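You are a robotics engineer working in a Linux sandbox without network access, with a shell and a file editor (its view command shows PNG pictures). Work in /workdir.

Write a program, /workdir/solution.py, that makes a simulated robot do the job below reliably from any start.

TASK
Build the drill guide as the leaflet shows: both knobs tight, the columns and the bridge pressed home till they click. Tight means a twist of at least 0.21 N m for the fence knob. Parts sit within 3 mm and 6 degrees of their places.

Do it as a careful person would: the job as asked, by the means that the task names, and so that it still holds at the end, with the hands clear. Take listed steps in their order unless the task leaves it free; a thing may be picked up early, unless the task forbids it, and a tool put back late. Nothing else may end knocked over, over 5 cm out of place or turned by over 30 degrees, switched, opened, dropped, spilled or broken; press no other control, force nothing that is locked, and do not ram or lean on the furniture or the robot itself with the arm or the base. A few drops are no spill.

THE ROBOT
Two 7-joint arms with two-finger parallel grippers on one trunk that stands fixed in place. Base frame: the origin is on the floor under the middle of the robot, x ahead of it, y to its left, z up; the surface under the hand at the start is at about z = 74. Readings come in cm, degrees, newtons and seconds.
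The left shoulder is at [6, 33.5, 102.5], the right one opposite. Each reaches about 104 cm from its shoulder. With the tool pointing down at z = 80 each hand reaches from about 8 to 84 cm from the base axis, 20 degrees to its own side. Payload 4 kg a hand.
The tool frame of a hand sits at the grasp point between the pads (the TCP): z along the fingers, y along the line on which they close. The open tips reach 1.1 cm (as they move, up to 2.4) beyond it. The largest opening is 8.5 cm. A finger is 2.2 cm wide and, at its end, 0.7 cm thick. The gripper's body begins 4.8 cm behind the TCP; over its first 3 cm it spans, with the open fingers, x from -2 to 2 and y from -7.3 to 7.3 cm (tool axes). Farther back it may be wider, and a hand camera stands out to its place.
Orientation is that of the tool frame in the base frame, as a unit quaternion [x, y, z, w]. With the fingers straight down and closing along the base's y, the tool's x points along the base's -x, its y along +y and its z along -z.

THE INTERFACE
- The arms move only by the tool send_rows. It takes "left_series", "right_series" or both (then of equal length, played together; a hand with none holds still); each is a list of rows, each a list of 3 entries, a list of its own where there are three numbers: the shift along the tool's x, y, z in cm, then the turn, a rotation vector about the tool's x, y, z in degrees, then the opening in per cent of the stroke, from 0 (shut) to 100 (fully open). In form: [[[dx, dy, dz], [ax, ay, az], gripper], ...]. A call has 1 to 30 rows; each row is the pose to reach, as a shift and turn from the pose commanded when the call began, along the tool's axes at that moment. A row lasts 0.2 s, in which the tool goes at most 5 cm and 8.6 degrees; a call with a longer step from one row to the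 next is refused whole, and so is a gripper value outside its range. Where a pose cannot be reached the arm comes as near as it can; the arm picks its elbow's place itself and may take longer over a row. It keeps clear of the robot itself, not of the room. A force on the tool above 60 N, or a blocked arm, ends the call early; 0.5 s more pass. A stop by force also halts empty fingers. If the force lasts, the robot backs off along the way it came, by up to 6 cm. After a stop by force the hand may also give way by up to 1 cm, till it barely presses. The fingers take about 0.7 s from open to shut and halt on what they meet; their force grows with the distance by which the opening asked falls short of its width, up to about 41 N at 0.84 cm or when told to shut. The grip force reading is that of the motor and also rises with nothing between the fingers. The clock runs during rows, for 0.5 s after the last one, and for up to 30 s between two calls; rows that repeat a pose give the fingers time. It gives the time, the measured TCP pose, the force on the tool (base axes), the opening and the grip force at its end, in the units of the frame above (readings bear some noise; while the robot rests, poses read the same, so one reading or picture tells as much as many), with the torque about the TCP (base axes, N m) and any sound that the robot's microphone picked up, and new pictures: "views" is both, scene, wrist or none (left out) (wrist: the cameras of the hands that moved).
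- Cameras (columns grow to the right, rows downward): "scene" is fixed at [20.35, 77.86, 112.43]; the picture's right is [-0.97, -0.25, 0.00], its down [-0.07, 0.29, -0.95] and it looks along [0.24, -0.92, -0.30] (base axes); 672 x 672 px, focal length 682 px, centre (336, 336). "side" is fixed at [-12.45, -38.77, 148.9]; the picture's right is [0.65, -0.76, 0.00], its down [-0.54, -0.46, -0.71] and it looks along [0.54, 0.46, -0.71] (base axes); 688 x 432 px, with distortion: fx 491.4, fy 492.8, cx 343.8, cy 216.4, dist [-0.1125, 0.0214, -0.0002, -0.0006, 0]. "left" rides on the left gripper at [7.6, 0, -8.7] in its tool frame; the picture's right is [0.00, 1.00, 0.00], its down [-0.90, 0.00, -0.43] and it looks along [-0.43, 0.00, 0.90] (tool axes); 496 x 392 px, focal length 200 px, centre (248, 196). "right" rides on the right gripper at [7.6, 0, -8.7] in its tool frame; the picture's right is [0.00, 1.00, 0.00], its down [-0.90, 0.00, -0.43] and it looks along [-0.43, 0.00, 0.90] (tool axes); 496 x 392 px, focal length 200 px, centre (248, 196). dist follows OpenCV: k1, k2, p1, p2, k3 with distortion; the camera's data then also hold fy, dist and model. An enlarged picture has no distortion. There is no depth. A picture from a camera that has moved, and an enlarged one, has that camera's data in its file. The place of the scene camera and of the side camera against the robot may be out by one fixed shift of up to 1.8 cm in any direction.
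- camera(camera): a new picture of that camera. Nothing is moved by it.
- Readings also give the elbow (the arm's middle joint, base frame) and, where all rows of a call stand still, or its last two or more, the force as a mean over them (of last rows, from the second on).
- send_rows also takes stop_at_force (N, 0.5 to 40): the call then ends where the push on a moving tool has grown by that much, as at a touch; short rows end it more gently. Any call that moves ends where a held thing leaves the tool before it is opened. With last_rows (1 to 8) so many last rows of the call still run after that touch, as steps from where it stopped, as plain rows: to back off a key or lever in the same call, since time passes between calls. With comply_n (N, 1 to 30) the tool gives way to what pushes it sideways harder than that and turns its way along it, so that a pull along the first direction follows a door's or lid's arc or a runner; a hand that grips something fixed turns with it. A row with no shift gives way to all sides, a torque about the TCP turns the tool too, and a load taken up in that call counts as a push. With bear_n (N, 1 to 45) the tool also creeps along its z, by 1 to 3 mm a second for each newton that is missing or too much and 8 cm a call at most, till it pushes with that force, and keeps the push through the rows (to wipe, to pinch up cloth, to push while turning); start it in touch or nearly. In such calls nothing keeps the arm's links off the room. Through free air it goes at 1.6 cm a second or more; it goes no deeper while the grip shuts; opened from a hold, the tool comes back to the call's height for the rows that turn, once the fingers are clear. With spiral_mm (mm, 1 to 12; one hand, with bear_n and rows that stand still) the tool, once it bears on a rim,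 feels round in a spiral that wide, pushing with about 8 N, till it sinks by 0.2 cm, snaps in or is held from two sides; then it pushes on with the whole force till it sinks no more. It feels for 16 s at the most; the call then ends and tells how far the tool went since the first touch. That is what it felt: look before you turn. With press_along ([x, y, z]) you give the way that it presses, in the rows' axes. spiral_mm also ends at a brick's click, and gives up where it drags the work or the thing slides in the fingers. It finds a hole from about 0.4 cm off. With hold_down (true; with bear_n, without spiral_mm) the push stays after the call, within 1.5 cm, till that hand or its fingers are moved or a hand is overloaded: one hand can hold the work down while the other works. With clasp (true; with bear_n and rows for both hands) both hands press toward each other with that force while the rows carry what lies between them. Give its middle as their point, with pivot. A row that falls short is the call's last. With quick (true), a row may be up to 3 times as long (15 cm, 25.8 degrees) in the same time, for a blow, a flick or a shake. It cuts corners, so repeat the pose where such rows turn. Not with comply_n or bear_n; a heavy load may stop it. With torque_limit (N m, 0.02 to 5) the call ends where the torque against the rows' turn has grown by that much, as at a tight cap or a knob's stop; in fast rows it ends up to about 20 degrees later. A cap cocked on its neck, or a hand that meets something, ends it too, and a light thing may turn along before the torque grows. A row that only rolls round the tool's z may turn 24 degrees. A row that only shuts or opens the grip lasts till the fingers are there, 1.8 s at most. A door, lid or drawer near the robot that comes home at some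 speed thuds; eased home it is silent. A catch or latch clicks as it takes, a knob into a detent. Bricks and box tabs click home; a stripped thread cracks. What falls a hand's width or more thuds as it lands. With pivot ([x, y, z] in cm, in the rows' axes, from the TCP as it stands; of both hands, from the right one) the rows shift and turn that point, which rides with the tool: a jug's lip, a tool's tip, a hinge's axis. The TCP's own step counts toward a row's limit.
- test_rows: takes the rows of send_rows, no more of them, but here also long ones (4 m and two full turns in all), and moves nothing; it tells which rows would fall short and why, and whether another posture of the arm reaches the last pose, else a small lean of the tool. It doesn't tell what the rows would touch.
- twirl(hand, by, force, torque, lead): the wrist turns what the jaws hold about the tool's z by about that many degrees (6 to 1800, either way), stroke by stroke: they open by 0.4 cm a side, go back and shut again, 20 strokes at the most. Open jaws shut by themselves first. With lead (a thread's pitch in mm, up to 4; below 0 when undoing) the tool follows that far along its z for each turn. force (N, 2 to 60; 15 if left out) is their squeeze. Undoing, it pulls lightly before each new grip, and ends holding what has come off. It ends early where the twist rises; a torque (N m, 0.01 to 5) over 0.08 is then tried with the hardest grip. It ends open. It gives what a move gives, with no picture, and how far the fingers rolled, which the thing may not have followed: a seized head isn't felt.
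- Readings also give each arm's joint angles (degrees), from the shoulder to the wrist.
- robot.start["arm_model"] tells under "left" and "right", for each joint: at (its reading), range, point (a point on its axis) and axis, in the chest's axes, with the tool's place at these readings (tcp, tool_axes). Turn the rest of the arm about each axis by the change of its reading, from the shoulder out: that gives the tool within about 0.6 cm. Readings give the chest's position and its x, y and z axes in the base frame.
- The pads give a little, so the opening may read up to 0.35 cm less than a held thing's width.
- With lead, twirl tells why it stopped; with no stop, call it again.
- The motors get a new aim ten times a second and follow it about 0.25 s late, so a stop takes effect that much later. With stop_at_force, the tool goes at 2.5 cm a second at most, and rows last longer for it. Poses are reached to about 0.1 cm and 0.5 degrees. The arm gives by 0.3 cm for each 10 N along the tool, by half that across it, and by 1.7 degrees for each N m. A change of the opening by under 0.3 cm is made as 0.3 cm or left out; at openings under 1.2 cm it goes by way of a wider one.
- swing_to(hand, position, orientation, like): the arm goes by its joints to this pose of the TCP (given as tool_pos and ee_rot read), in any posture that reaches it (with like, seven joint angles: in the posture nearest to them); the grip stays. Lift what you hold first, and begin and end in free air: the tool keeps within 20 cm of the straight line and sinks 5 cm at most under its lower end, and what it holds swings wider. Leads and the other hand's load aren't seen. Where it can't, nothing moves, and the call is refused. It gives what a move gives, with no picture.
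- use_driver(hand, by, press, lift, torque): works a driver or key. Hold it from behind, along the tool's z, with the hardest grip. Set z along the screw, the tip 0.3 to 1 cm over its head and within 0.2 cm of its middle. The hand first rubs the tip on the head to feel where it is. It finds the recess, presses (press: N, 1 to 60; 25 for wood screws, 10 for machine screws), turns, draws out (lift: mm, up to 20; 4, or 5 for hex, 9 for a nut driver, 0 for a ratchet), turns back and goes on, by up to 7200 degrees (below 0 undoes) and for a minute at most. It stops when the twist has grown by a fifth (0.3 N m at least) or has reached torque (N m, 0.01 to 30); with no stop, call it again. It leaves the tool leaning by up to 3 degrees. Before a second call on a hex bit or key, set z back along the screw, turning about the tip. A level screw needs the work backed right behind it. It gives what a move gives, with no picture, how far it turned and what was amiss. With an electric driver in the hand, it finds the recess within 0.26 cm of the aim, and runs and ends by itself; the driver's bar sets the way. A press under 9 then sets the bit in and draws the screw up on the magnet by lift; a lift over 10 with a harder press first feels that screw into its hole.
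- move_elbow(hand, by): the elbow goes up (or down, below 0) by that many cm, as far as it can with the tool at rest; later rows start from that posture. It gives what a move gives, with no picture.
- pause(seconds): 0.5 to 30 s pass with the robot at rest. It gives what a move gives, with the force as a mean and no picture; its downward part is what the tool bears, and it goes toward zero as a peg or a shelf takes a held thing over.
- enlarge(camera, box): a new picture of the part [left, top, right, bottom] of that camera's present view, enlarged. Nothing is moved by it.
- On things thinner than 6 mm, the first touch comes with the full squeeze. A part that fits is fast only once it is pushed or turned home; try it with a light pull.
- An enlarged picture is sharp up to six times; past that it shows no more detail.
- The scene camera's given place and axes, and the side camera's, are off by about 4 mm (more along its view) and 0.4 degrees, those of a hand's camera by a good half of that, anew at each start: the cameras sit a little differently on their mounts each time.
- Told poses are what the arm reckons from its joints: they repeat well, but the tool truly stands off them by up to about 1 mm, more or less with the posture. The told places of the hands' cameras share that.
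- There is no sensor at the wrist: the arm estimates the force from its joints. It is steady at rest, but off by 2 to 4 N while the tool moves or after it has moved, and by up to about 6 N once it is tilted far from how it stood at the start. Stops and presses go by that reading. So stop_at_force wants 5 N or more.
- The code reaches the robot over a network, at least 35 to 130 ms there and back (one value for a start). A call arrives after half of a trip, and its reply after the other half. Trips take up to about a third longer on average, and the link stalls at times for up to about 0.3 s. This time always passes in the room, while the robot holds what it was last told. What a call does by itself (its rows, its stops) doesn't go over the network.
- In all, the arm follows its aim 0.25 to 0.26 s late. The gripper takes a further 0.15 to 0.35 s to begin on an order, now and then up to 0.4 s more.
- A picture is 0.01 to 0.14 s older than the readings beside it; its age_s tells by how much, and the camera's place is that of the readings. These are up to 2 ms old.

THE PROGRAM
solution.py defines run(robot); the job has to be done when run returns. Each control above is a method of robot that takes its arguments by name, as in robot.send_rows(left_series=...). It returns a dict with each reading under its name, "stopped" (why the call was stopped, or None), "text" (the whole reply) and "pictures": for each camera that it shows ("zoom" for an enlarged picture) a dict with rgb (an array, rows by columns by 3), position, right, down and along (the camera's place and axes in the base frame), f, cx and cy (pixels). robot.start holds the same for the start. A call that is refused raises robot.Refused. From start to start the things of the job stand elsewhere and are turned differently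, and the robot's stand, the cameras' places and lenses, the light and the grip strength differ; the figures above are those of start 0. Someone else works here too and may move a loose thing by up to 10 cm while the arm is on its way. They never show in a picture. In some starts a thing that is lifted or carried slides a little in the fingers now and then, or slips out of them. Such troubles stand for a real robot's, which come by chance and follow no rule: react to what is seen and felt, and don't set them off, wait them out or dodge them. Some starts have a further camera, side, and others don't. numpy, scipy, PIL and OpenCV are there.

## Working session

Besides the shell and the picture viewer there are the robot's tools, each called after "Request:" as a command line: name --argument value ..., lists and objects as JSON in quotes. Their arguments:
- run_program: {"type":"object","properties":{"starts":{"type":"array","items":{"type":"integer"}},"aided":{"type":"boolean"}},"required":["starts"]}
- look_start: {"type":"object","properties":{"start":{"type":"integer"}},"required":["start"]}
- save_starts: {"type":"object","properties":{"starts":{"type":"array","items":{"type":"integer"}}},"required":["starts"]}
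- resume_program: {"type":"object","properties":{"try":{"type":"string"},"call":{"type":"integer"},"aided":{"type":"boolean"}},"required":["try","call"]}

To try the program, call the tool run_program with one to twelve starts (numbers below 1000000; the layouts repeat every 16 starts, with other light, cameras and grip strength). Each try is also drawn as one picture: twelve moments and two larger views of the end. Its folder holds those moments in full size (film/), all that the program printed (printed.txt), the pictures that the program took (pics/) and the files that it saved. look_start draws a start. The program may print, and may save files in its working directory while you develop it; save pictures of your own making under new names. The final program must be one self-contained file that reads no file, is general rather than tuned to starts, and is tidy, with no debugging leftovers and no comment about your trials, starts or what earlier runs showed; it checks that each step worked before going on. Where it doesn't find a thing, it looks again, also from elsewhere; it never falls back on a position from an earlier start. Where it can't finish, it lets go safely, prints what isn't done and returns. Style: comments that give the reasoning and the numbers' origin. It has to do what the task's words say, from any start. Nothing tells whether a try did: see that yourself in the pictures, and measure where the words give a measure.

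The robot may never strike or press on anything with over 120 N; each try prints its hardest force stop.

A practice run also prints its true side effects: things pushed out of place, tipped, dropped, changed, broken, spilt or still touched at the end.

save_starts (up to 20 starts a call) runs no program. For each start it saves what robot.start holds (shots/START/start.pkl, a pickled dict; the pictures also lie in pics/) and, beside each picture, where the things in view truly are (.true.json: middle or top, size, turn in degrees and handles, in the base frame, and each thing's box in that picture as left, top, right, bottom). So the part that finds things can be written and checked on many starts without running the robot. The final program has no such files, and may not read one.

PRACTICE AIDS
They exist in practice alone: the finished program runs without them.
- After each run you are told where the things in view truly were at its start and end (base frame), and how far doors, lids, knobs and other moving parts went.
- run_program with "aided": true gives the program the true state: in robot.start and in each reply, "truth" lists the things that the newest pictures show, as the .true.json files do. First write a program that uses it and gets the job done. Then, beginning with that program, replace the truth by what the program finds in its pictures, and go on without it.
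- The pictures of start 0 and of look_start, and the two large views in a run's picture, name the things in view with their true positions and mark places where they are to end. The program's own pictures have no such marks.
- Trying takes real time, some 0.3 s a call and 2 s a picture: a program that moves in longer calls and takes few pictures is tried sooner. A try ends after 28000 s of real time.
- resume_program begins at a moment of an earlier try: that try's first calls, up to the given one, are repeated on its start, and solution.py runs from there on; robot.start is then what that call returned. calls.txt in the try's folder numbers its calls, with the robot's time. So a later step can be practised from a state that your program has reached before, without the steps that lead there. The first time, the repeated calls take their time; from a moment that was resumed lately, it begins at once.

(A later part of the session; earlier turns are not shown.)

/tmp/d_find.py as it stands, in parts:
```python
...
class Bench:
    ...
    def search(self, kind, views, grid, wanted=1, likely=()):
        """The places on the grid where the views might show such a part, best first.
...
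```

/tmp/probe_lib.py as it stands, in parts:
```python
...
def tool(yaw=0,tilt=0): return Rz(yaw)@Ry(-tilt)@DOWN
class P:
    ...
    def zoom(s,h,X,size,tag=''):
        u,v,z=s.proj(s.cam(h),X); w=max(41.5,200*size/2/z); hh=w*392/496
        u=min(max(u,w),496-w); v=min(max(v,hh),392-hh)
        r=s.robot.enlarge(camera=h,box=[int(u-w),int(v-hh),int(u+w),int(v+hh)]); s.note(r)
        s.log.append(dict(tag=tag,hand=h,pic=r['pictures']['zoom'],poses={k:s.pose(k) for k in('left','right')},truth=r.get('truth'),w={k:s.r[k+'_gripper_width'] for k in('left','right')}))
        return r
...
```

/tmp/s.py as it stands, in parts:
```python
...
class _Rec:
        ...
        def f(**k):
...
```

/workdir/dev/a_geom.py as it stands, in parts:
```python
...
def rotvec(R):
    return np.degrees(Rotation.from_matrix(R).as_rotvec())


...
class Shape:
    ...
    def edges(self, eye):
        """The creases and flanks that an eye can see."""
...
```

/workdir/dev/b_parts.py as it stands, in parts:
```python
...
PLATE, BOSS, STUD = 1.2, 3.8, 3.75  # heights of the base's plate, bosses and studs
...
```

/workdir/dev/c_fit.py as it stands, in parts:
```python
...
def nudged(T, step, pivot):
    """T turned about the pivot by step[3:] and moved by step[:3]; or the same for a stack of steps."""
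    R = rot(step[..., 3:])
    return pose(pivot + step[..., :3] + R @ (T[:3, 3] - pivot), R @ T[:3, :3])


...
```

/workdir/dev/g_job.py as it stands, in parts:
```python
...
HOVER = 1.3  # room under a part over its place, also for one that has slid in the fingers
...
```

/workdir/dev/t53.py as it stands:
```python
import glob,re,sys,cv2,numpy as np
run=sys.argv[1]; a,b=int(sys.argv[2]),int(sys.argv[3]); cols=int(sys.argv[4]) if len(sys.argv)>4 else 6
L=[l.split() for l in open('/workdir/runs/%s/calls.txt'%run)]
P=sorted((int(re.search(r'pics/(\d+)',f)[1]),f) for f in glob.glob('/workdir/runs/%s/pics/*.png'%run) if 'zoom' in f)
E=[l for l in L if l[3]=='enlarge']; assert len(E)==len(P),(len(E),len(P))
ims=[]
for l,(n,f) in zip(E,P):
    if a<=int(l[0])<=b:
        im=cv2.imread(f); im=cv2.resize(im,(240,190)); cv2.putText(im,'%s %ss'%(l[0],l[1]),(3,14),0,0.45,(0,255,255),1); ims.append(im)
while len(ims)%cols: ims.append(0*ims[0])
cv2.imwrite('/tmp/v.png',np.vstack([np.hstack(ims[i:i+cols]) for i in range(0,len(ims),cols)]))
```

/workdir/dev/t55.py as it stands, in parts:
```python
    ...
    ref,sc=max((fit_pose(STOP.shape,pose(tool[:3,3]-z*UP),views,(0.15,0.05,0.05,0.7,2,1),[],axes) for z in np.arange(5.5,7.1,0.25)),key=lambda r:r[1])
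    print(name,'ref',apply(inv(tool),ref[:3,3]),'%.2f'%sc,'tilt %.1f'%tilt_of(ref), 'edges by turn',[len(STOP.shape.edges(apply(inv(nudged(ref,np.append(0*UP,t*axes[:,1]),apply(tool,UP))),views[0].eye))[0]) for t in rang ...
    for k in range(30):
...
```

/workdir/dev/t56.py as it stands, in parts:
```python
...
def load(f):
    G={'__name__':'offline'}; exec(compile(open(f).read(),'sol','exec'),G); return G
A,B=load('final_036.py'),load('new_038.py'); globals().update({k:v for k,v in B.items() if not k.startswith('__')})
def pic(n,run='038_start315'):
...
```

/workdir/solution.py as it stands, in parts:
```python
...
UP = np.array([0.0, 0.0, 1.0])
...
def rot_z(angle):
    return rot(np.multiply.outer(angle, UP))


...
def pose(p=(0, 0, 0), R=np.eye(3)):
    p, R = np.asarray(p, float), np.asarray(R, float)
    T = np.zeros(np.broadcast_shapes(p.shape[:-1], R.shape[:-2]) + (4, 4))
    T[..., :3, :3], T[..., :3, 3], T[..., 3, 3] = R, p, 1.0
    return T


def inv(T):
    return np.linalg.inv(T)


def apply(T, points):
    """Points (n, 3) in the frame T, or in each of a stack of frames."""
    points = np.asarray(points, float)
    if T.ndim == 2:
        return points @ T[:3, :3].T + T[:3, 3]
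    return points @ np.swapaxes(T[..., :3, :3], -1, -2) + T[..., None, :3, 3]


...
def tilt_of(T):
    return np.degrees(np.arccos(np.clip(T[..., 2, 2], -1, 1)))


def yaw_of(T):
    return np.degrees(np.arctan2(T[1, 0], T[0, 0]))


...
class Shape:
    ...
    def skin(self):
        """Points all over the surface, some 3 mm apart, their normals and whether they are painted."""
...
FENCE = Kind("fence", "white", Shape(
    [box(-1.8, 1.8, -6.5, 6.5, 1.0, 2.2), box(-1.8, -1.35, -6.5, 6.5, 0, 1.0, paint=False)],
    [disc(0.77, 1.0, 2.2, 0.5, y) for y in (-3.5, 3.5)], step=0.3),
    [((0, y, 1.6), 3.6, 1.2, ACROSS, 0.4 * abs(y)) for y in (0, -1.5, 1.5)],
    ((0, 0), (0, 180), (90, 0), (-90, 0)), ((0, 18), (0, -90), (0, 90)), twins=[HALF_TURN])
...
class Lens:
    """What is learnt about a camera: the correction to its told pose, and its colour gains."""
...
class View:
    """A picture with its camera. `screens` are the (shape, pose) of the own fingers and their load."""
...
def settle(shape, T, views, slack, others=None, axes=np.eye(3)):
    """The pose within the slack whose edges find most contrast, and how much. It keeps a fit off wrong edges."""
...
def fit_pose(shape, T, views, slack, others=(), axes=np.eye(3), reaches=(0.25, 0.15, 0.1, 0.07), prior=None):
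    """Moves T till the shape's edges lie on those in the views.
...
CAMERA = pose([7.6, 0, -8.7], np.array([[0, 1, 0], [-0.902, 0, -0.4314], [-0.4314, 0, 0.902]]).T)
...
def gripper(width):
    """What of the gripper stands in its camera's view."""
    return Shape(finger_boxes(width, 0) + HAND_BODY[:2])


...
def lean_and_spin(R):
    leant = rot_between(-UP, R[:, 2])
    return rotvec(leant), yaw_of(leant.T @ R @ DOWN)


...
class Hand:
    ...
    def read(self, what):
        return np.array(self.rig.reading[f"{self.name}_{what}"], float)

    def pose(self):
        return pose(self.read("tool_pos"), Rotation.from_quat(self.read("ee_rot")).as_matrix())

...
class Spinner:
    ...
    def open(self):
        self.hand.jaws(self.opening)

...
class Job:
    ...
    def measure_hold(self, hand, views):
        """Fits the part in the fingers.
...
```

View /workdir/runs/039_start325/film.png

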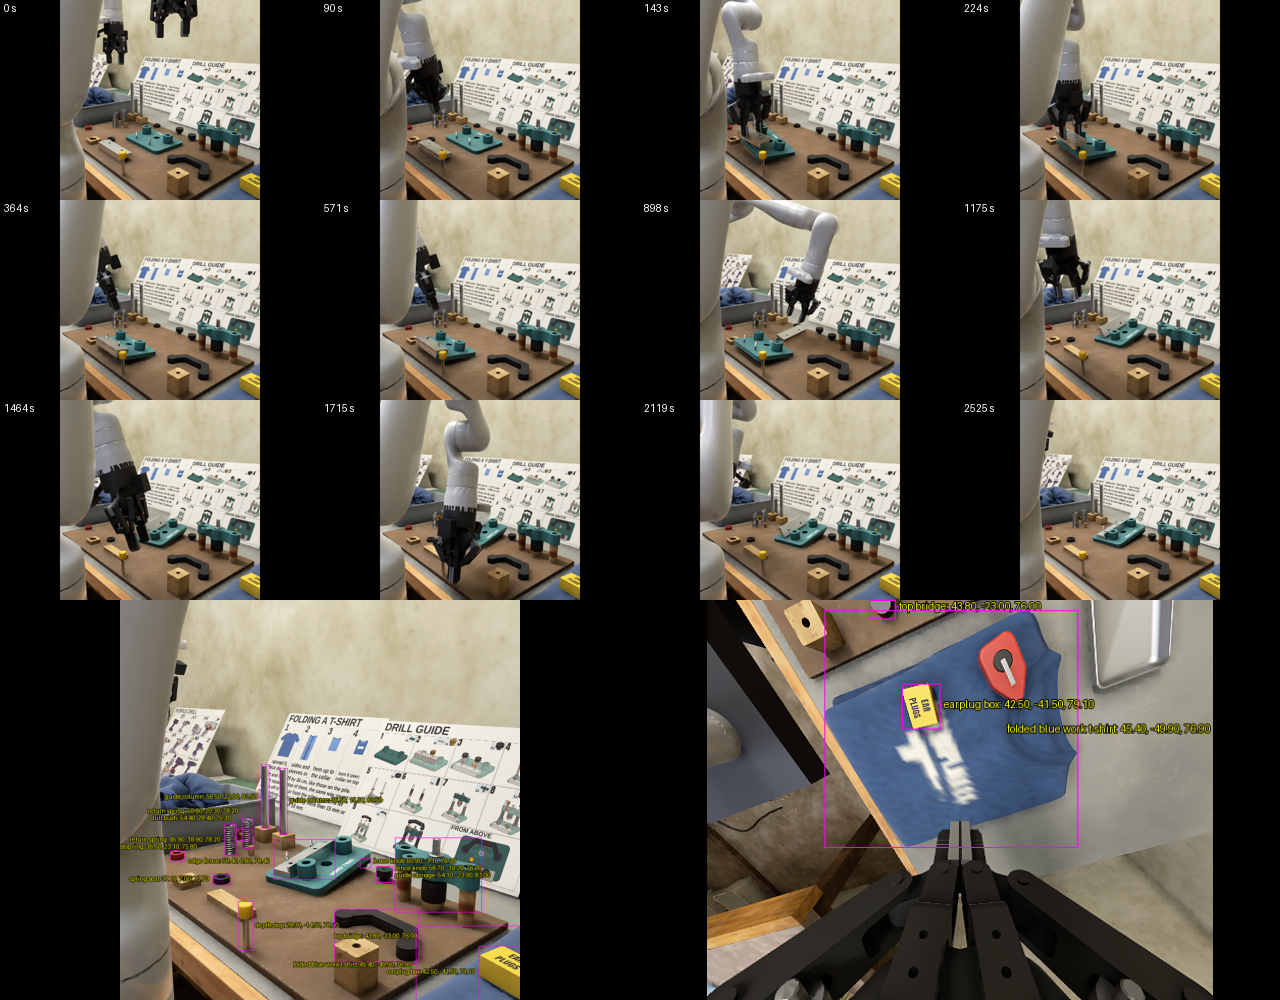

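```bash
cd /workdir; export OMP_NUM_THREADS=1; python3 dev/t53.py 039_start325 1 125 8; cp /tmp/v.png /tmp/v325.png; grep -n "def measure_guide" -A22 solution.py; grep -n "def find_guide" -A32 solution.py; grep -n "    def survey" -A50 solution.py; grep -n "    def find_base" -A16 solution.py
```

```text
2026:    def measure_guide(self, views, shift, turn, others=()):
2027-        """Fits the base and what is on it, if it has moved by no more than this. Tells whether it was found."""
2028-        guide, slack = Guide(self.bench.built), (shift, shift, 0.01, *LEVEL, turn)
2029-        others = list(others) + self.bench.fixed + [part.body for part in self.bench.loose]
2030-        T, _ = settle(guide, self.bench.base, views, slack, others)
2031-        T, borne = fit_pose(guide, T, views, slack, others, prior=self.bench.base)
2032-        if borne > 0.28:
2033-            self.bench.base = T
2034-        return borne > 0.28
2035-
2036-    def find_guide(self):
2037-        """Measures the base anew, wherever it has been pushed or turned to."""
2038-        bench, before = self.bench, self.bench.base
2039-        views = self.look_at(before[:3, 3] + 2 * UP, 11)
2040-        if not self.measure_guide(views, 0.6, 4.0):
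2041-            views += self.look_at(before[:3, 3], 19)
2042-            if not (bench.find_base(views) and self.measure_guide(views, 0.6, 4.0)):
2043-                bench.base = before
2044-                raise Trouble("the base is not to be seen")
2045-
2046-    def inspect(self, suspect, seat, count):
2047-        """Looks closely at what was taken for a part. Gives the part, or its look-alike, that fits best there."""
2048-        bench, kind = self.bench, suspect.kind
2036:    def find_guide(self):
2037-        """Measures the base anew, wherever it has been pushed or turned to."""
2038-        bench, before = self.bench, self.bench.base
2039-        views = self.look_at(before[:3, 3] + 2 * UP, 11)
2040-        if not self.measure_guide(views, 0.6, 4.0):
2041-            views += self.look_at(before[:3, 3], 19)
2042-            if not (bench.find_base(views) and self.measure_guide(views, 0.6, 4.0)):
2043-                bench.base = before
2044-                raise Trouble("the base is not to be seen")
2045-
2046-    def inspect(self, suspect, seat, count):
2047-        """Looks closely at what was taken for a part. Gives the part, or its look-alike, that fits best there."""
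2048-        bench, kind = self.bench, suspect.kind
2049-        self.views = self.look_at(suspect.middle, kind.radius + 2.5, count, [suspect])
2050-        bench.loose.remove(suspect)
2051-        grid = Grid(suspect.middle - kind.radius - 3, suspect.middle + kind.radius + 3, 0.2)
2052-        guesses = [suspect.T]
2053-        if norm((suspect.middle - bench.base[:3, 3])[:2]) < 11:  # it may have fallen onto the base, or into place
2054-            guesses += [shifted(suspect.T, PLATE * UP), seat]
2055-        found = [part for rival in family_of(kind) if bench.missing(rival)
2056-                 for part in Search(bench, rival, self.views, grid).places(likely=guesses if rival is kind else ())[:3]]
2057-        for part in found:  # a fit is doubtful where the fingers found nothing, or where another part fitted better
2058-            rivals = self.misses + [other for other in bench.loose if other.score > part.score]
2059-            part.score *= 0.7 ** sum(part.overlaps(other) for other in rivals)
2060-        return max(found + [Part(kind, suspect.T, FAINT)], key=lambda p: p.score + 0.05 * (p.kind is kind))
2061-
2062-    def confirm(self, suspect, seat):
2063-        """Inspects a suspect, and again if the fit is poor or off centre: it may have been only partly in sight."""
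2064-        part = self.inspect(suspect, seat, 2)
2065-        for good in (PLAIN, 0.0):
2066-            if part.score > FAINT and (part.score < good or norm(part.middle - suspect.middle) > 1.5):
2067-                self.bench.loose.append(part)
2068-                suspect, part = part, self.inspect(part, seat, 3)
1985:    def survey(self):
1986-        """Finds the base, trues the cameras on it, and lists the parts and what stands round them."""
1987-        bench = self.bench
1988-        wide = [hand.view(self.rig.call("camera", camera=hand.name)["pictures"][hand.name]) for hand in self.hands]
1989-        if bench.find_base(wide) < 0.15:
1990-            raise Trouble("the base is not in sight")
1991-        of_base = []
1992-        for hand in sorted(self.hands, key=lambda h: abs(h.pose()[1, 3] - bench.base[1, 3])):
1993-            # Until the bench is mapped, the hands keep above the height of the columns in their rack.
1994-            bench.clutter[:] = bench.base[2, 3] + COLUMN.height
1995-            bench.clutter[norm(bench.grid.points()[..., :2] - bench.base[:2, 3]) < 18] = 0
1996-            views = self.overview(hand)
1997-            wide, of_base = wide + views[0], of_base + views[1]
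1998-            for eye, spin in (((3, 3 * hand.side, 21), 220), ((-7, -3 * hand.side, 20), 50)):
1999-                self.station(hand, np.array(eye), UP, spin * hand.side)
2000-                of_base.append(self.base_view(hand))
2001-            board = bench.base[:3, 3] + Grid((-16, -26), (12, 26), 1.0).points().reshape(-1, 3)
2002-            seen = [sample(v.rgb, v.project(board[v.shows(board)])[None])[0] for v in views[0]]
2003-            hand.lens.gains = (BOARD_RGB / np.median(np.vstack(seen), 0)).astype(np.float32)
2004-        bench.find_base(wide)
2005-        bench.base, borne = calibrate(of_base, bench.base, 0.3)
2006-        if borne < 0.3:
2007-            raise Trouble("the views of the base don't agree")
2008-        bench.base[2, 3] = self.touch_base(self.active)
2009-        bench.base, _ = calibrate(of_base, bench.base, 0.005)
2010-        if not bench.find_board(wide):
2011-            raise Trouble("the parts board is not in sight")
2012-        bench.find_clutter(wide)
2013-        bench.loose = []
2014-        for family in FAMILIES:
2015-            bench.find_parts(family, wide)
2016-
2017-    def seek_base(self):
2018-        """Looks for the base from high up, turning the cameras to several parts of the bench."""
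2019-        for hand, y in itertools.product(self.hands, (15, -5)):
2020-            self.travel(hand, viewpoint(np.array([38, y * hand.side, 114]), np.array([48, 0, TABLE]), 180 * hand.side))
2021-            if self.bench.find_base([hand.snap([0, 0, 496, 392])]) >= 0.15:
2022-                return
2023-
2024-    # -- finding things afresh
2025-
2026-    def measure_guide(self, views, shift, turn, others=()):
2027-        """Fits the base and what is on it, if it has moved by no more than this. Tells whether it was found."""
2028-        guide, slack = Guide(self.bench.built), (shift, shift, 0.01, *LEVEL, turn)
2029-        others = list(others) + self.bench.fixed + [part.body for part in self.bench.loose]
2030-        T, _ = settle(guide, self.bench.base, views, slack, others)
2031-        T, borne = fit_pose(guide, T, views, slack, others, prior=self.bench.base)
2032-        if borne > 0.28:
2033-            self.bench.base = T
2034-        return borne > 0.28
2035-
1029:    def find_base(self, views):
1030-        """Seeks the base all over the bench. Tells how well the best place fits."""
1031-        before, self.base = self.base, None
1032-        found = Search(self, BASE, views, Grid((25, -35), (75, 35), 0.3)).places()
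1033-        if not found:
1034-            self.base = before
1035-            return 0.0
1036-        self.base = pose(np.append(found[0].T[:2, 3], self.floor.max()), rot_z(yaw_of(found[0].T)))
1037-        return found[0].score
1038-
1039-    def find_board(self, views):
1040-        grid = Grid(self.base[:2, 3] - [35, 45], self.base[:2, 3] + [35, 45], 0.3)
1041-        brown = (overlay(views, "board", grid, [self.base[2, 3]])[0] > 0.45).astype(np.uint8)
1042-        brown = cv2.morphologyEx(brown, cv2.MORPH_OPEN, disc_kernel(4))  # drops the table's wooden edge
1043-        for points in patches(brown > 0, grid, 700)[:1]:
1044-            T = rectangle(points, self.base[2, 3])[0] @ pose([-BOARD.solids[0].centre[0], 0, 0])
1045-            slack = (1.5, 1.5, 0.01, 0.01, 0.01, 2.0)
```

View /tmp/v325.png

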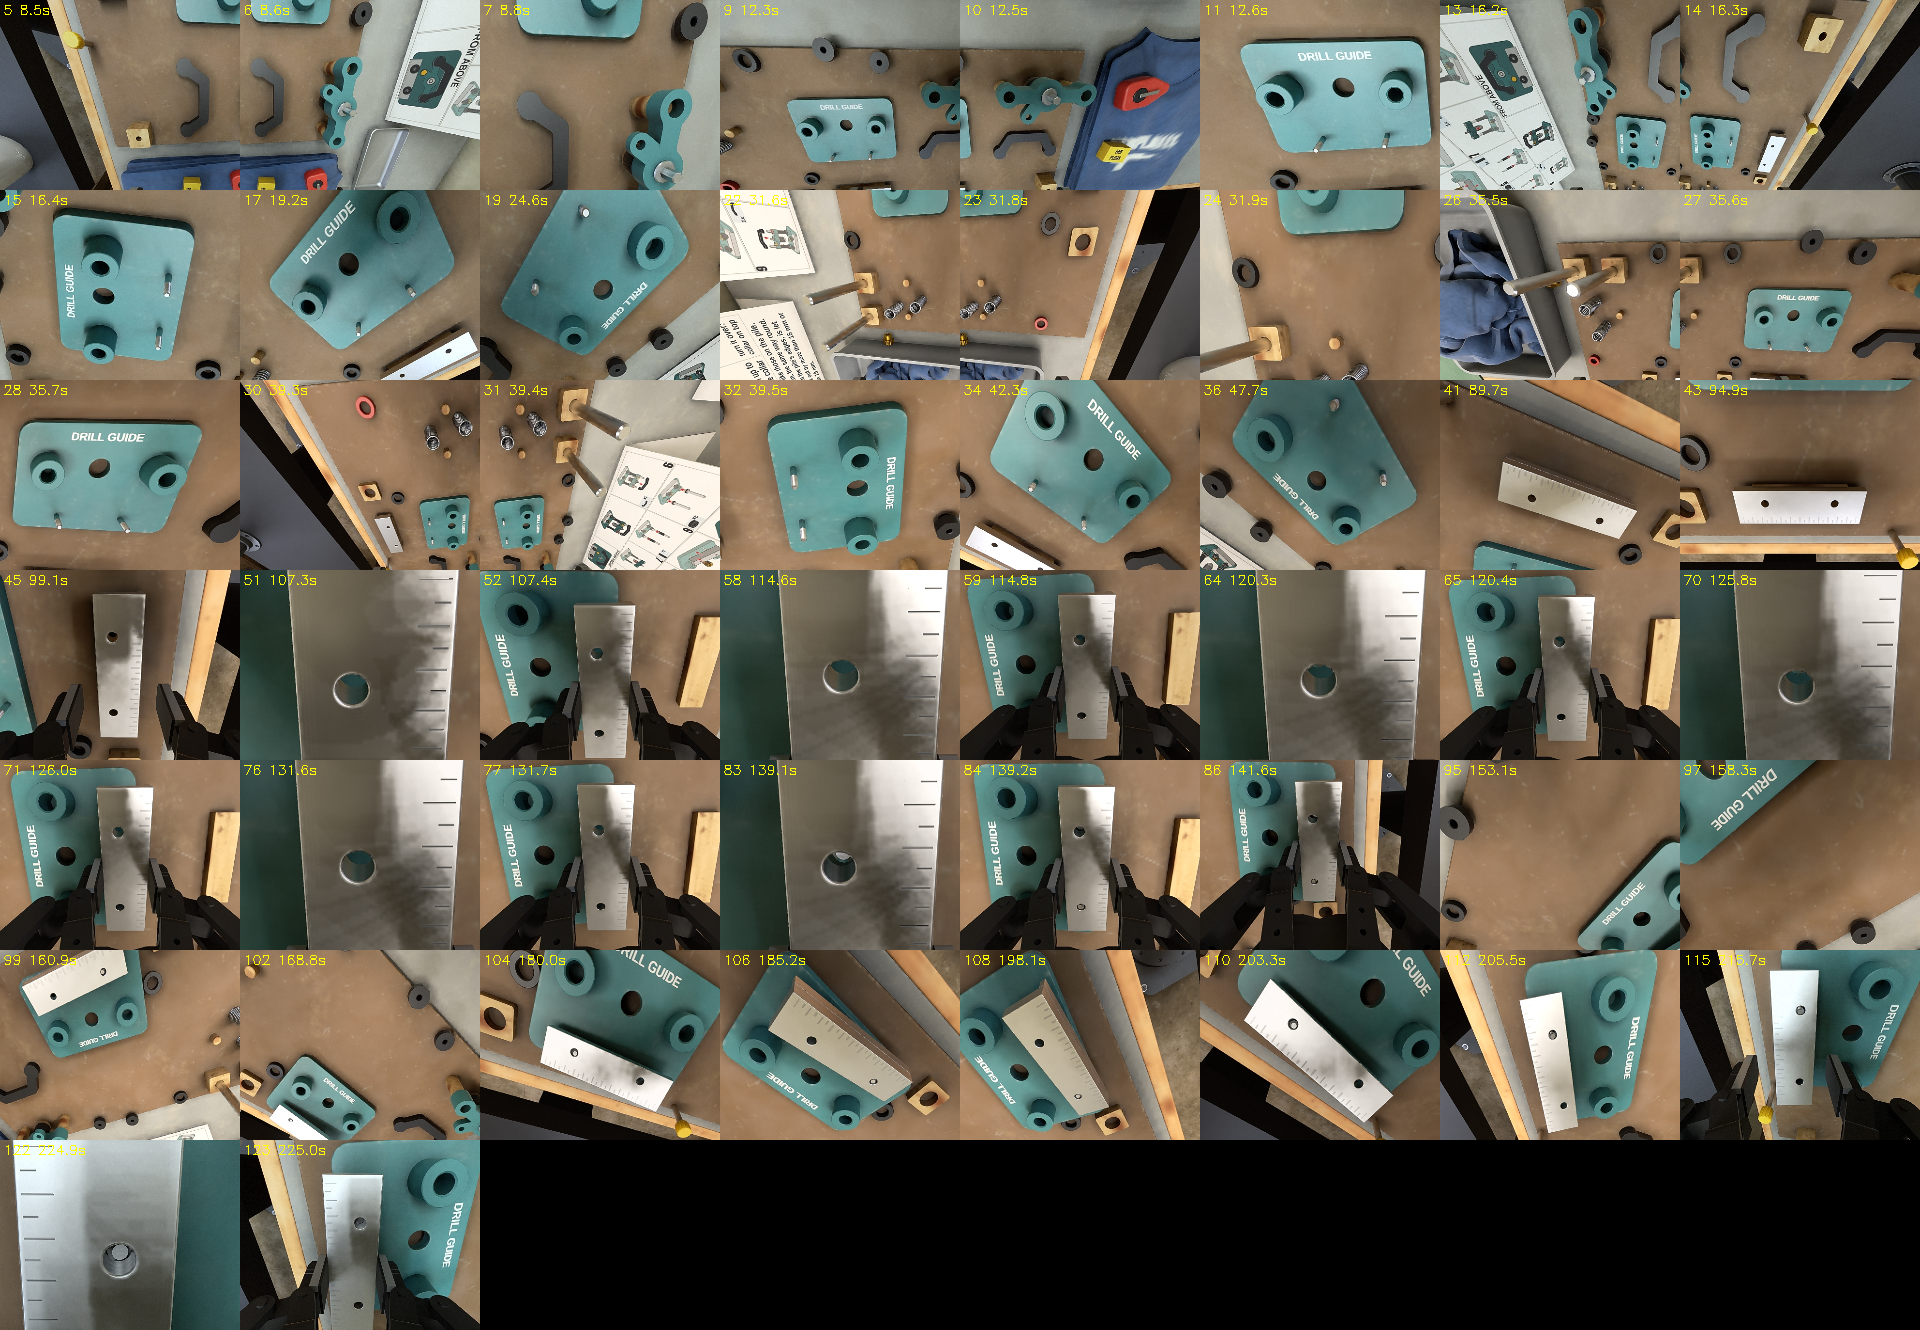

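```bash
cd /workdir/dev; export OMP_NUM_THREADS=1; grep -n "^FENCE =" -A5 new_038.py; grep -n "Step(FENCE" new_038.py; cat > t57.py <<'EOF'
import json, glob, re, cv2, numpy as np, types
np.set_printoptions(precision=2, suppress=True, linewidth=200)
def load(f):
    G={'__name__':'offline'}; exec(compile(open(f).read(),'sol','exec'),G); return G
A,B=load('final_036.py'),load('new_038.py'); globals().update({k:v for k,v in B.items() if not k.startswith('__')})
run='039_start325'
L=[l.split() for l in open('/workdir/runs/%s/calls.txt'%run)]
F=sorted((int(re.search(r'pics/(\d+)',f)[1]),f) for f in glob.glob('/workdir/runs/%s/pics/*zoom.json'%run))
M={int(l[0]):f for l,(n,f) in zip([l for l in L if l[3]=='enlarge'],F)}
def pic(c):
    d=json.load(open(M[c])); d['rgb']=cv2.imread(M[c].replace('.json','.png'))[...,::-1].copy(); return d
c0=FENCE.shape.skin()[0].mean(0); ims=[]
for c in (51,58,64,70,76,83):
    P=[pic(c),pic(c+1)]; lens=Lens(); tool=View(P[0],lens).told@inv(CAMERA); axes=tool[:3,:3]
    views=[View(p,lens,[(gripper(3.0),tool)]) for p in P]
    best=[]
    for yaw in (0,90,180,270):
        for z in (0.9,1.3,1.7,2.1):
            T=pose(np.zeros(3),rot_z(lean_and_spin(axes)[1]+yaw)); T[:3,3]=tool[:3,3]-z*UP-T[:3,:3]@c0
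            S,_=settle(FENCE.shape,T,views,(0.5,0.1,0.3,1,4,1.5),[],axes); best.append(fit_pose(FENCE.shape,S,views,(0.3,0.1,0.5,1,5,1),[],axes))
    T,s=max(best,key=lambda r:r[1]); out=[]
    for G in (A,B):
        vs=[G['View'](p,lens,[(G['gripper'](3.0),tool)]) for p in P]
        hand=types.SimpleNamespace(held=G['Part'](G['FENCE'],inv(tool)@T),pose=lambda:tool)
        r=G['Job'].measure_hold(types.SimpleNamespace(bench=types.SimpleNamespace(bodies=lambda:[])),hand,vs); out.append((r,hand.held.T))
    print(c,'tool',tool[:3,3],lean_and_spin(axes),'fence',apply(T,c0),'tilt %.1f yaw %.1f sup %.2f'%(tilt_of(T),yaw_of(T),s),'old==new',np.allclose(out[0][1],out[1][1]))
    if c in (51,58,83): ims.append(np.hstack([p['rgb'][...,::-1] for p in P]))
ims.append(np.hstack([pic(86)['rgb'][...,::-1],pic(99)['rgb'][...,::-1]]))
cv2.imwrite('/tmp/v.png',np.vstack([np.hstack(ims[:2]),np.hstack(ims[2:])]))
EOF
python3 t57.py; cd ..; for d in runs/038_* runs/039_*; do cmp -s solution.py $d/solution.py && echo "$d same"; done; grep -n "open(\|pickle\|import " solution.py | head -20
```

```text
333:FENCE = Kind("fence", "white", Shape(
334-    [box(-1.8, 1.8, -6.5, 6.5, 1.0, 2.2), box(-1.8, -1.35, -6.5, 6.5, 0, 1.0, paint=False)],
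335-    [disc(0.77, 1.0, 2.2, 0.5, y) for y in (-3.5, 3.5)], step=0.3),
336-    [((0, y, 1.6), 3.6, 1.2, ACROSS, 0.4 * abs(y)) for y in (0, -1.5, 1.5)],
337-    ((0, 0), (0, 180), (90, 0), (-90, 0)), ((0, 18), (0, -90), (0, 90)), twins=[HALF_TURN])
338-BUSH = Kind("bush", "brass", Shape(
1870:    Step(FENCE, (-4.8, 0, PLATE - 1.0), STUD - 1.0, [at + STUD * UP for at in STUD_AT]),
51 tool [42.6  -3.08 82.94] (array([-0.16,  0.27,  0.  ]), np.float64(90.57792800269964)) fence [42.28 -2.94 80.42] tilt 0.9 yaw 0.7 sup 0.72 old==new True
58 tool [42.72 -2.91 82.22] (array([-11.24,  -0.1 ,   0.  ]), np.float64(88.11857304378661)) fence [42.52 -3.01 80.27] tilt 0.7 yaw -3.3 sup 0.49 old==new False
64 tool [42.91 -3.13 82.15] (array([-11.35,  -0.09,   0.  ]), np.float64(89.30237901445221)) fence [42.67 -3.31 80.01] tilt 2.9 yaw -1.5 sup 0.53 old==new True
70 tool [43.06 -3.18 82.16] (array([-12.33,  -0.38,   0.  ]), np.float64(90.04426494854492)) fence [42.82 -3.39 80.02] tilt 3.9 yaw -0.9 sup 0.51 old==new True
76 tool [43.15 -3.5  82.19] (array([-11.59,  -0.05,   0.  ]), np.float64(89.83948652435579)) fence [43.03 -3.56 80.88] tilt 6.2 yaw -2.4 sup 0.50 old==new False
83 tool [43.43 -3.75 81.96] (array([-11.76,   0.06,   0.  ]), np.float64(91.02126106518963)) fence [43.31 -3.83 80.68] tilt 5.6 yaw -1.2 sup 0.52 old==new False
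runs/038_start310 same
runs/038_start313 same
runs/038_start315 same
runs/038_start317 same
runs/038_start318 same
runs/039_start320 same
runs/039_start322 same
runs/039_start325 same
runs/039_start327 same
runs/039_start332 same
15:import collections
16:import contextlib
17:import functools
18:import itertools
20:import cv2
21:import numpy as np
22:from scipy import ndimage
23:from scipy.spatial.transform import Rotation
1768:    def open(self):
1778:        self.open()
1812:            self.open()
2304:            spinner.open()
```

View /tmp/v.png

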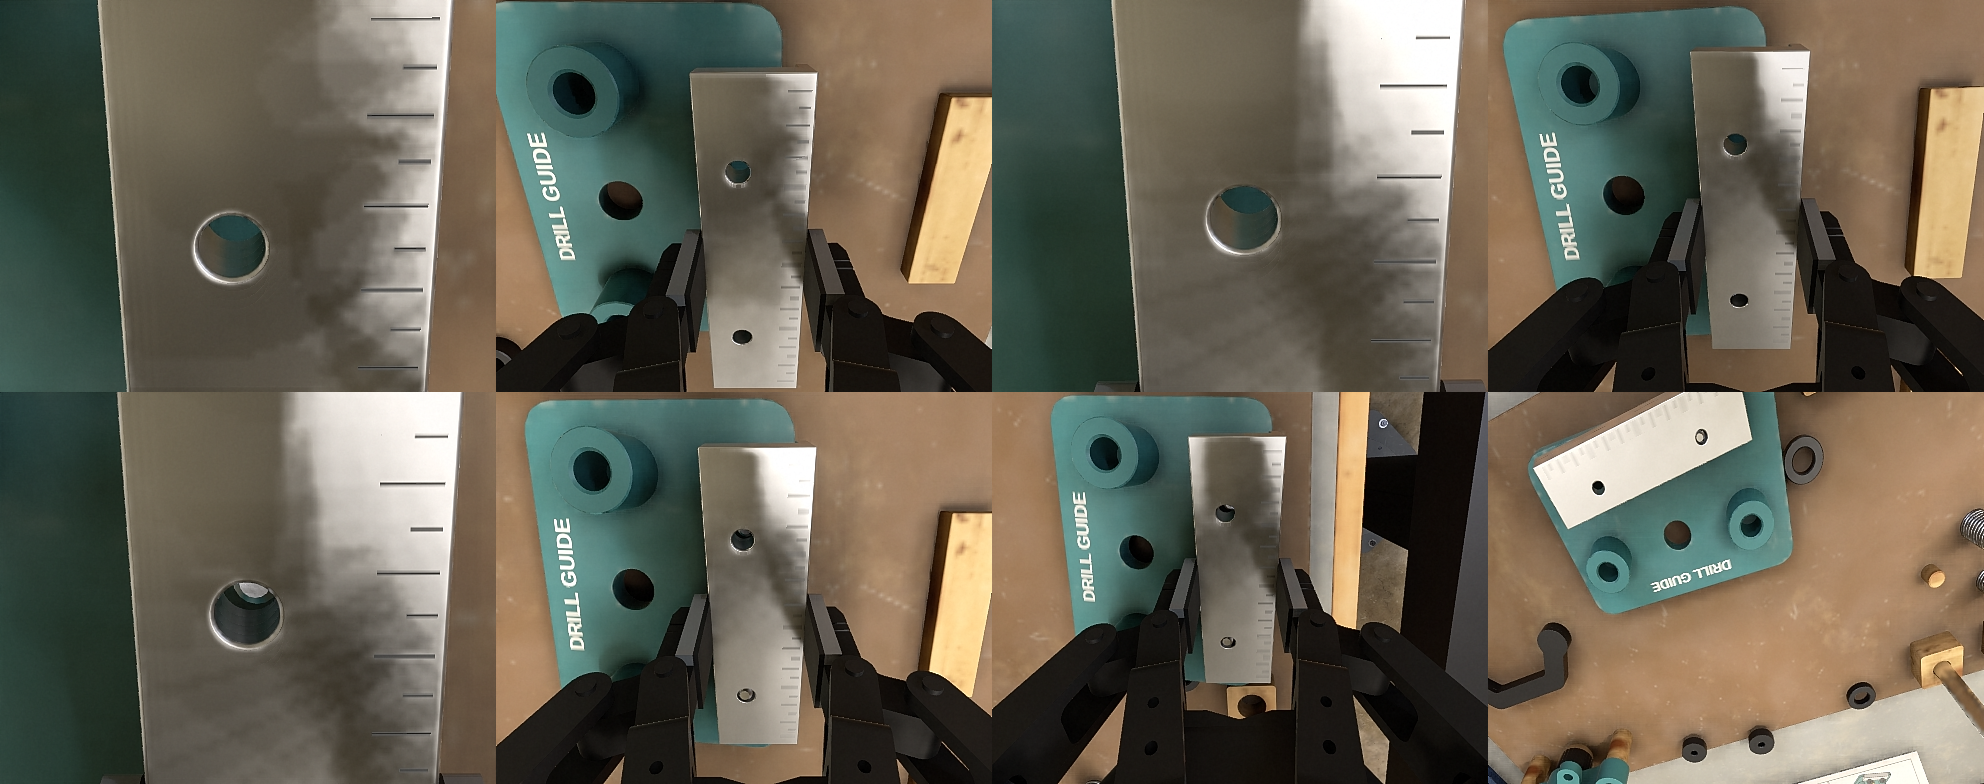

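```bash
cd /workdir/dev; export OMP_NUM_THREADS=1; cat > t58.py <<'EOF'
exec(open('t57.py').read().split('c0=FENCE')[0])
c0=FENCE.shape.skin()[0].mean(0)
print('PLATE',PLATE,'STUD',STUD,'c0',c0)
P=[pic(51),pic(52)]; lens=Lens(); tool=View(P[0],lens).told@inv(CAMERA); axes=tool[:3,:3]
views=[View(p,lens,[(gripper(3.5),tool)]) for p in P]
basez=75.4-(PLATE-1.0)
nom=pose([42.6,-3.08,basez+STUD-1.0+HOVER],rot_z(0.6)); print('nominal centroid',apply(nom,c0))
T0=pose(np.zeros(3),rot_z(0.7)); T0[:3,3]=np.array([42.28,-2.94,80.42])-T0[:3,:3]@c0
ref,s=fit_pose(FENCE.shape,T0,views,(0.3,0.1,0.5,1,5,1),[],axes); print('ref',apply(ref,c0),s,tilt_of(ref))
n=lambda T:len(FENCE.shape.edges(apply(inv(T),views[0].eye))[0])
print('edges by turn',[n(nudged(ref,np.append(0*UP,t*axes[:,1]),apply(tool,UP))) for t in range(-24,25,4)])
rng=np.random.default_rng(2); res={0:[],1:[]}
for k in range(80):
    T=nudged(ref,np.append(axes@(rng.normal(size=3)*[0.35,0.03,0.5]), axes@(rng.normal(size=3)*[0.3,2,0.3])),apply(tool,UP))
    for i,G in enumerate((A,B)):
        vs=[G['View'](p,lens,[(G['gripper'](3.5),tool)]) for p in P]
        hand=types.SimpleNamespace(held=G['Part'](G['FENCE'],inv(tool)@T),pose=lambda:tool)
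        G['Job'].measure_hold(types.SimpleNamespace(bench=types.SimpleNamespace(bodies=lambda:[])),hand,vs); R=tool@hand.held.T
        res[i].append((rotvec(R[:3,:3]@ref[:3,:3].T)@axes)[1])
a,b=np.array(res[0]),np.array(res[1])
print('false swings >6: old',(abs(a)>6).sum(),'new',(abs(b)>6).sum(),'of',len(a),'differ',(abs(a-b)>0.1).sum())
print('old',a[abs(a)>6]); print('new',b[abs(b)>6])
EOF
time python3 t58.py
```

```text
PLATE 1.2 STUD 3.75 c0 [-0.28 -0.07  1.38]
nominal centroid [42.32 -3.15 80.63]
ref [42.27 -2.93 80.41] 0.7487898604527742 0.8908694721415163
edges by turn [147, 148, 148, 142, 142, 155, 162, 152, 152, 150, 157, 157, 160]
false swings >6: old 0 new 0 of 80 differ 8
old []
new []
real	0m13.312s
user	0m13.193s
sys	0m0.116s
```

```bash
cd /workdir/dev; export OMP_NUM_THREADS=1; cat > t59.py <<'EOF'
exec(open('t57.py').read().split('c0=FENCE')[0])
c0=FENCE.shape.skin()[0].mean(0); ims=[]
for c in (51,58,64,83):
    P=[pic(c),pic(c+1)]; lens=Lens(); tool=View(P[0],lens).told@inv(CAMERA); axes=tool[:3,:3]
    views=[View(p,lens,[(gripper(3.5),tool)]) for p in P]
    if c==51:
        T0=pose(np.zeros(3),rot_z(0.7)); T0[:3,3]=np.array([42.28,-2.94,80.42])-T0[:3,:3]@c0; rel=inv(tool)@T0
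    fits=[]
    for t in range(-20,21,5):
        for dx in (-0.6,0,0.6):
            for dz in (-0.6,0,0.6):
                T=nudged(tool@rel,np.append(axes@[dx,0,dz],t*axes[:,1]),apply(tool@rel,c0))
                S,_=settle(FENCE.shape,T,views,(0.4,0.1,0.4,1,3,1.5),[],axes); fits.append(fit_pose(FENCE.shape,S,views,(0.3,0.1,0.5,1,5,1),[],axes))
    fits.sort(key=lambda f:-f[1]); seen=[]
    for T,s in fits:
        turn=(rotvec(T[:3,:3]@(tool@rel)[:3,:3].T)@axes)[1]
        if all(abs(turn-o)>3 for o in seen) and len(seen)<3:
            seen.append(turn); print(c,'sup %.2f'%s,'swing in fingers %.1f'%turn,'centroid in tool',apply(inv(tool)@T,c0),'world tilt %.1f'%tilt_of(T),'n',len(FENCE.shape.edges(apply(inv(T),views[0].eye))[0]))
EOF
time python3 t59.py; sed -n 44,60p ../runs/039_start325/calls.txt | tr '\n' ';'
```

```text
51 sup 0.75 swing in fingers -0.9 centroid in tool [-0.16  0.32  2.52] world tilt 1.1 n 162
51 sup 0.62 swing in fingers -6.2 centroid in tool [-0.27  0.27  2.26] world tilt 6.2 n 155
51 sup 0.61 swing in fingers 2.4 centroid in tool [-0.14  0.29  2.78] world tilt 2.4 n 160
58 sup 0.77 swing in fingers -1.3 centroid in tool [-0.18  0.33  2.53] world tilt 9.7 n 162
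58 sup 0.60 swing in fingers 1.7 centroid in tool [-0.14  0.29  2.75] world tilt 12.8 n 160
58 sup 0.55 swing in fingers -4.7 centroid in tool [-0.25  0.3   2.37] world tilt 6.4 n 155
64 sup 0.77 swing in fingers -1.7 centroid in tool [-0.16  0.33  2.53] world tilt 9.5 n 162
64 sup 0.54 swing in fingers 2.5 centroid in tool [-0.11  0.36  2.82] world tilt 13.7 n 160
64 sup 0.53 swing in fingers -4.8 centroid in tool [-0.21  0.35  2.38] world tilt 6.5 n 155
83 sup 0.79 swing in fingers -1.8 centroid in tool [-0.16  0.32  2.53] world tilt 9.8 n 162
83 sup 0.60 swing in fingers 1.4 centroid in tool [-0.12  0.28  2.75] world tilt 13.0 n 160
83 sup 0.55 swing in fingers -6.9 centroid in tool [-0.23  0.26  2.22] world tilt 4.7 n 141
44 99.0 s send_rows;45 99.1 s enlarge;46 100.2 s send_rows;47 102.4 s send_rows;48 104.1 s send_rows;49 105.1 s send_rows;50 107.2 s send_rows;51 107.3 s enlarge;52 107.4 s enlarge;53 108.8 s send_rows;54 110.7 s send_rows;55 112.1 s send_rows;56 113.5 s send_rows;57 114.5 s send_rows;58 114.6 s enlarge;59 114.8 s enlarge;60 115.9 s send_rows;real	0m9.971s
user	0m9.937s
sys	0m0.028s
```

```bash
cd /workdir/dev; export OMP_NUM_THREADS=1; sed -e 's/\[0.35,0.03,0.5\]/[0.5,0.15,0.8]/; s/\[0.3,2,0.3\]/[0.7,4,0.7]/; s/range(80)/range(250)/' t58.py > t60.py; time python3 t60.py
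```

```text
PLATE 1.2 STUD 3.75 c0 [-0.28 -0.07  1.38]
nominal centroid [42.32 -3.15 80.63]
ref [42.27 -2.93 80.41] 0.7487898604527742 0.8908694721415163
edges by turn [147, 148, 148, 142, 142, 155, 162, 152, 152, 150, 157, 157, 160]
false swings >6: old 32 new 34 of 250 differ 36
old [  8.3  -12.34  -7.24  -9.82 -25.88 -15.42  -9.61  -9.87 -22.    -6.52  -6.04 -11.84  11.26 -12.82  -9.98  -7.18   8.44  -6.4    7.31 -10.12  -7.87  -9.34   7.91 -24.8  -13.18  -7.5   -6.2  -14.59
 -21.02   9.37 -11.29  -7.32]
new [  8.55  -9.55  -7.1   -9.95 -28.33 -15.42 -11.29  12.37 -10.   -22.    -6.6  -11.62  11.26  -6.71 -12.98 -10.22 -10.     8.4   -6.53   7.1  -10.38  -8.57  -9.35   7.88 -10.18 -24.8  -13.33  -7.65
  -6.2  -14.59 -21.02   9.5  -11.23  -7.32]
real	0m48.825s
user	0m48.582s
sys	0m0.232s
```

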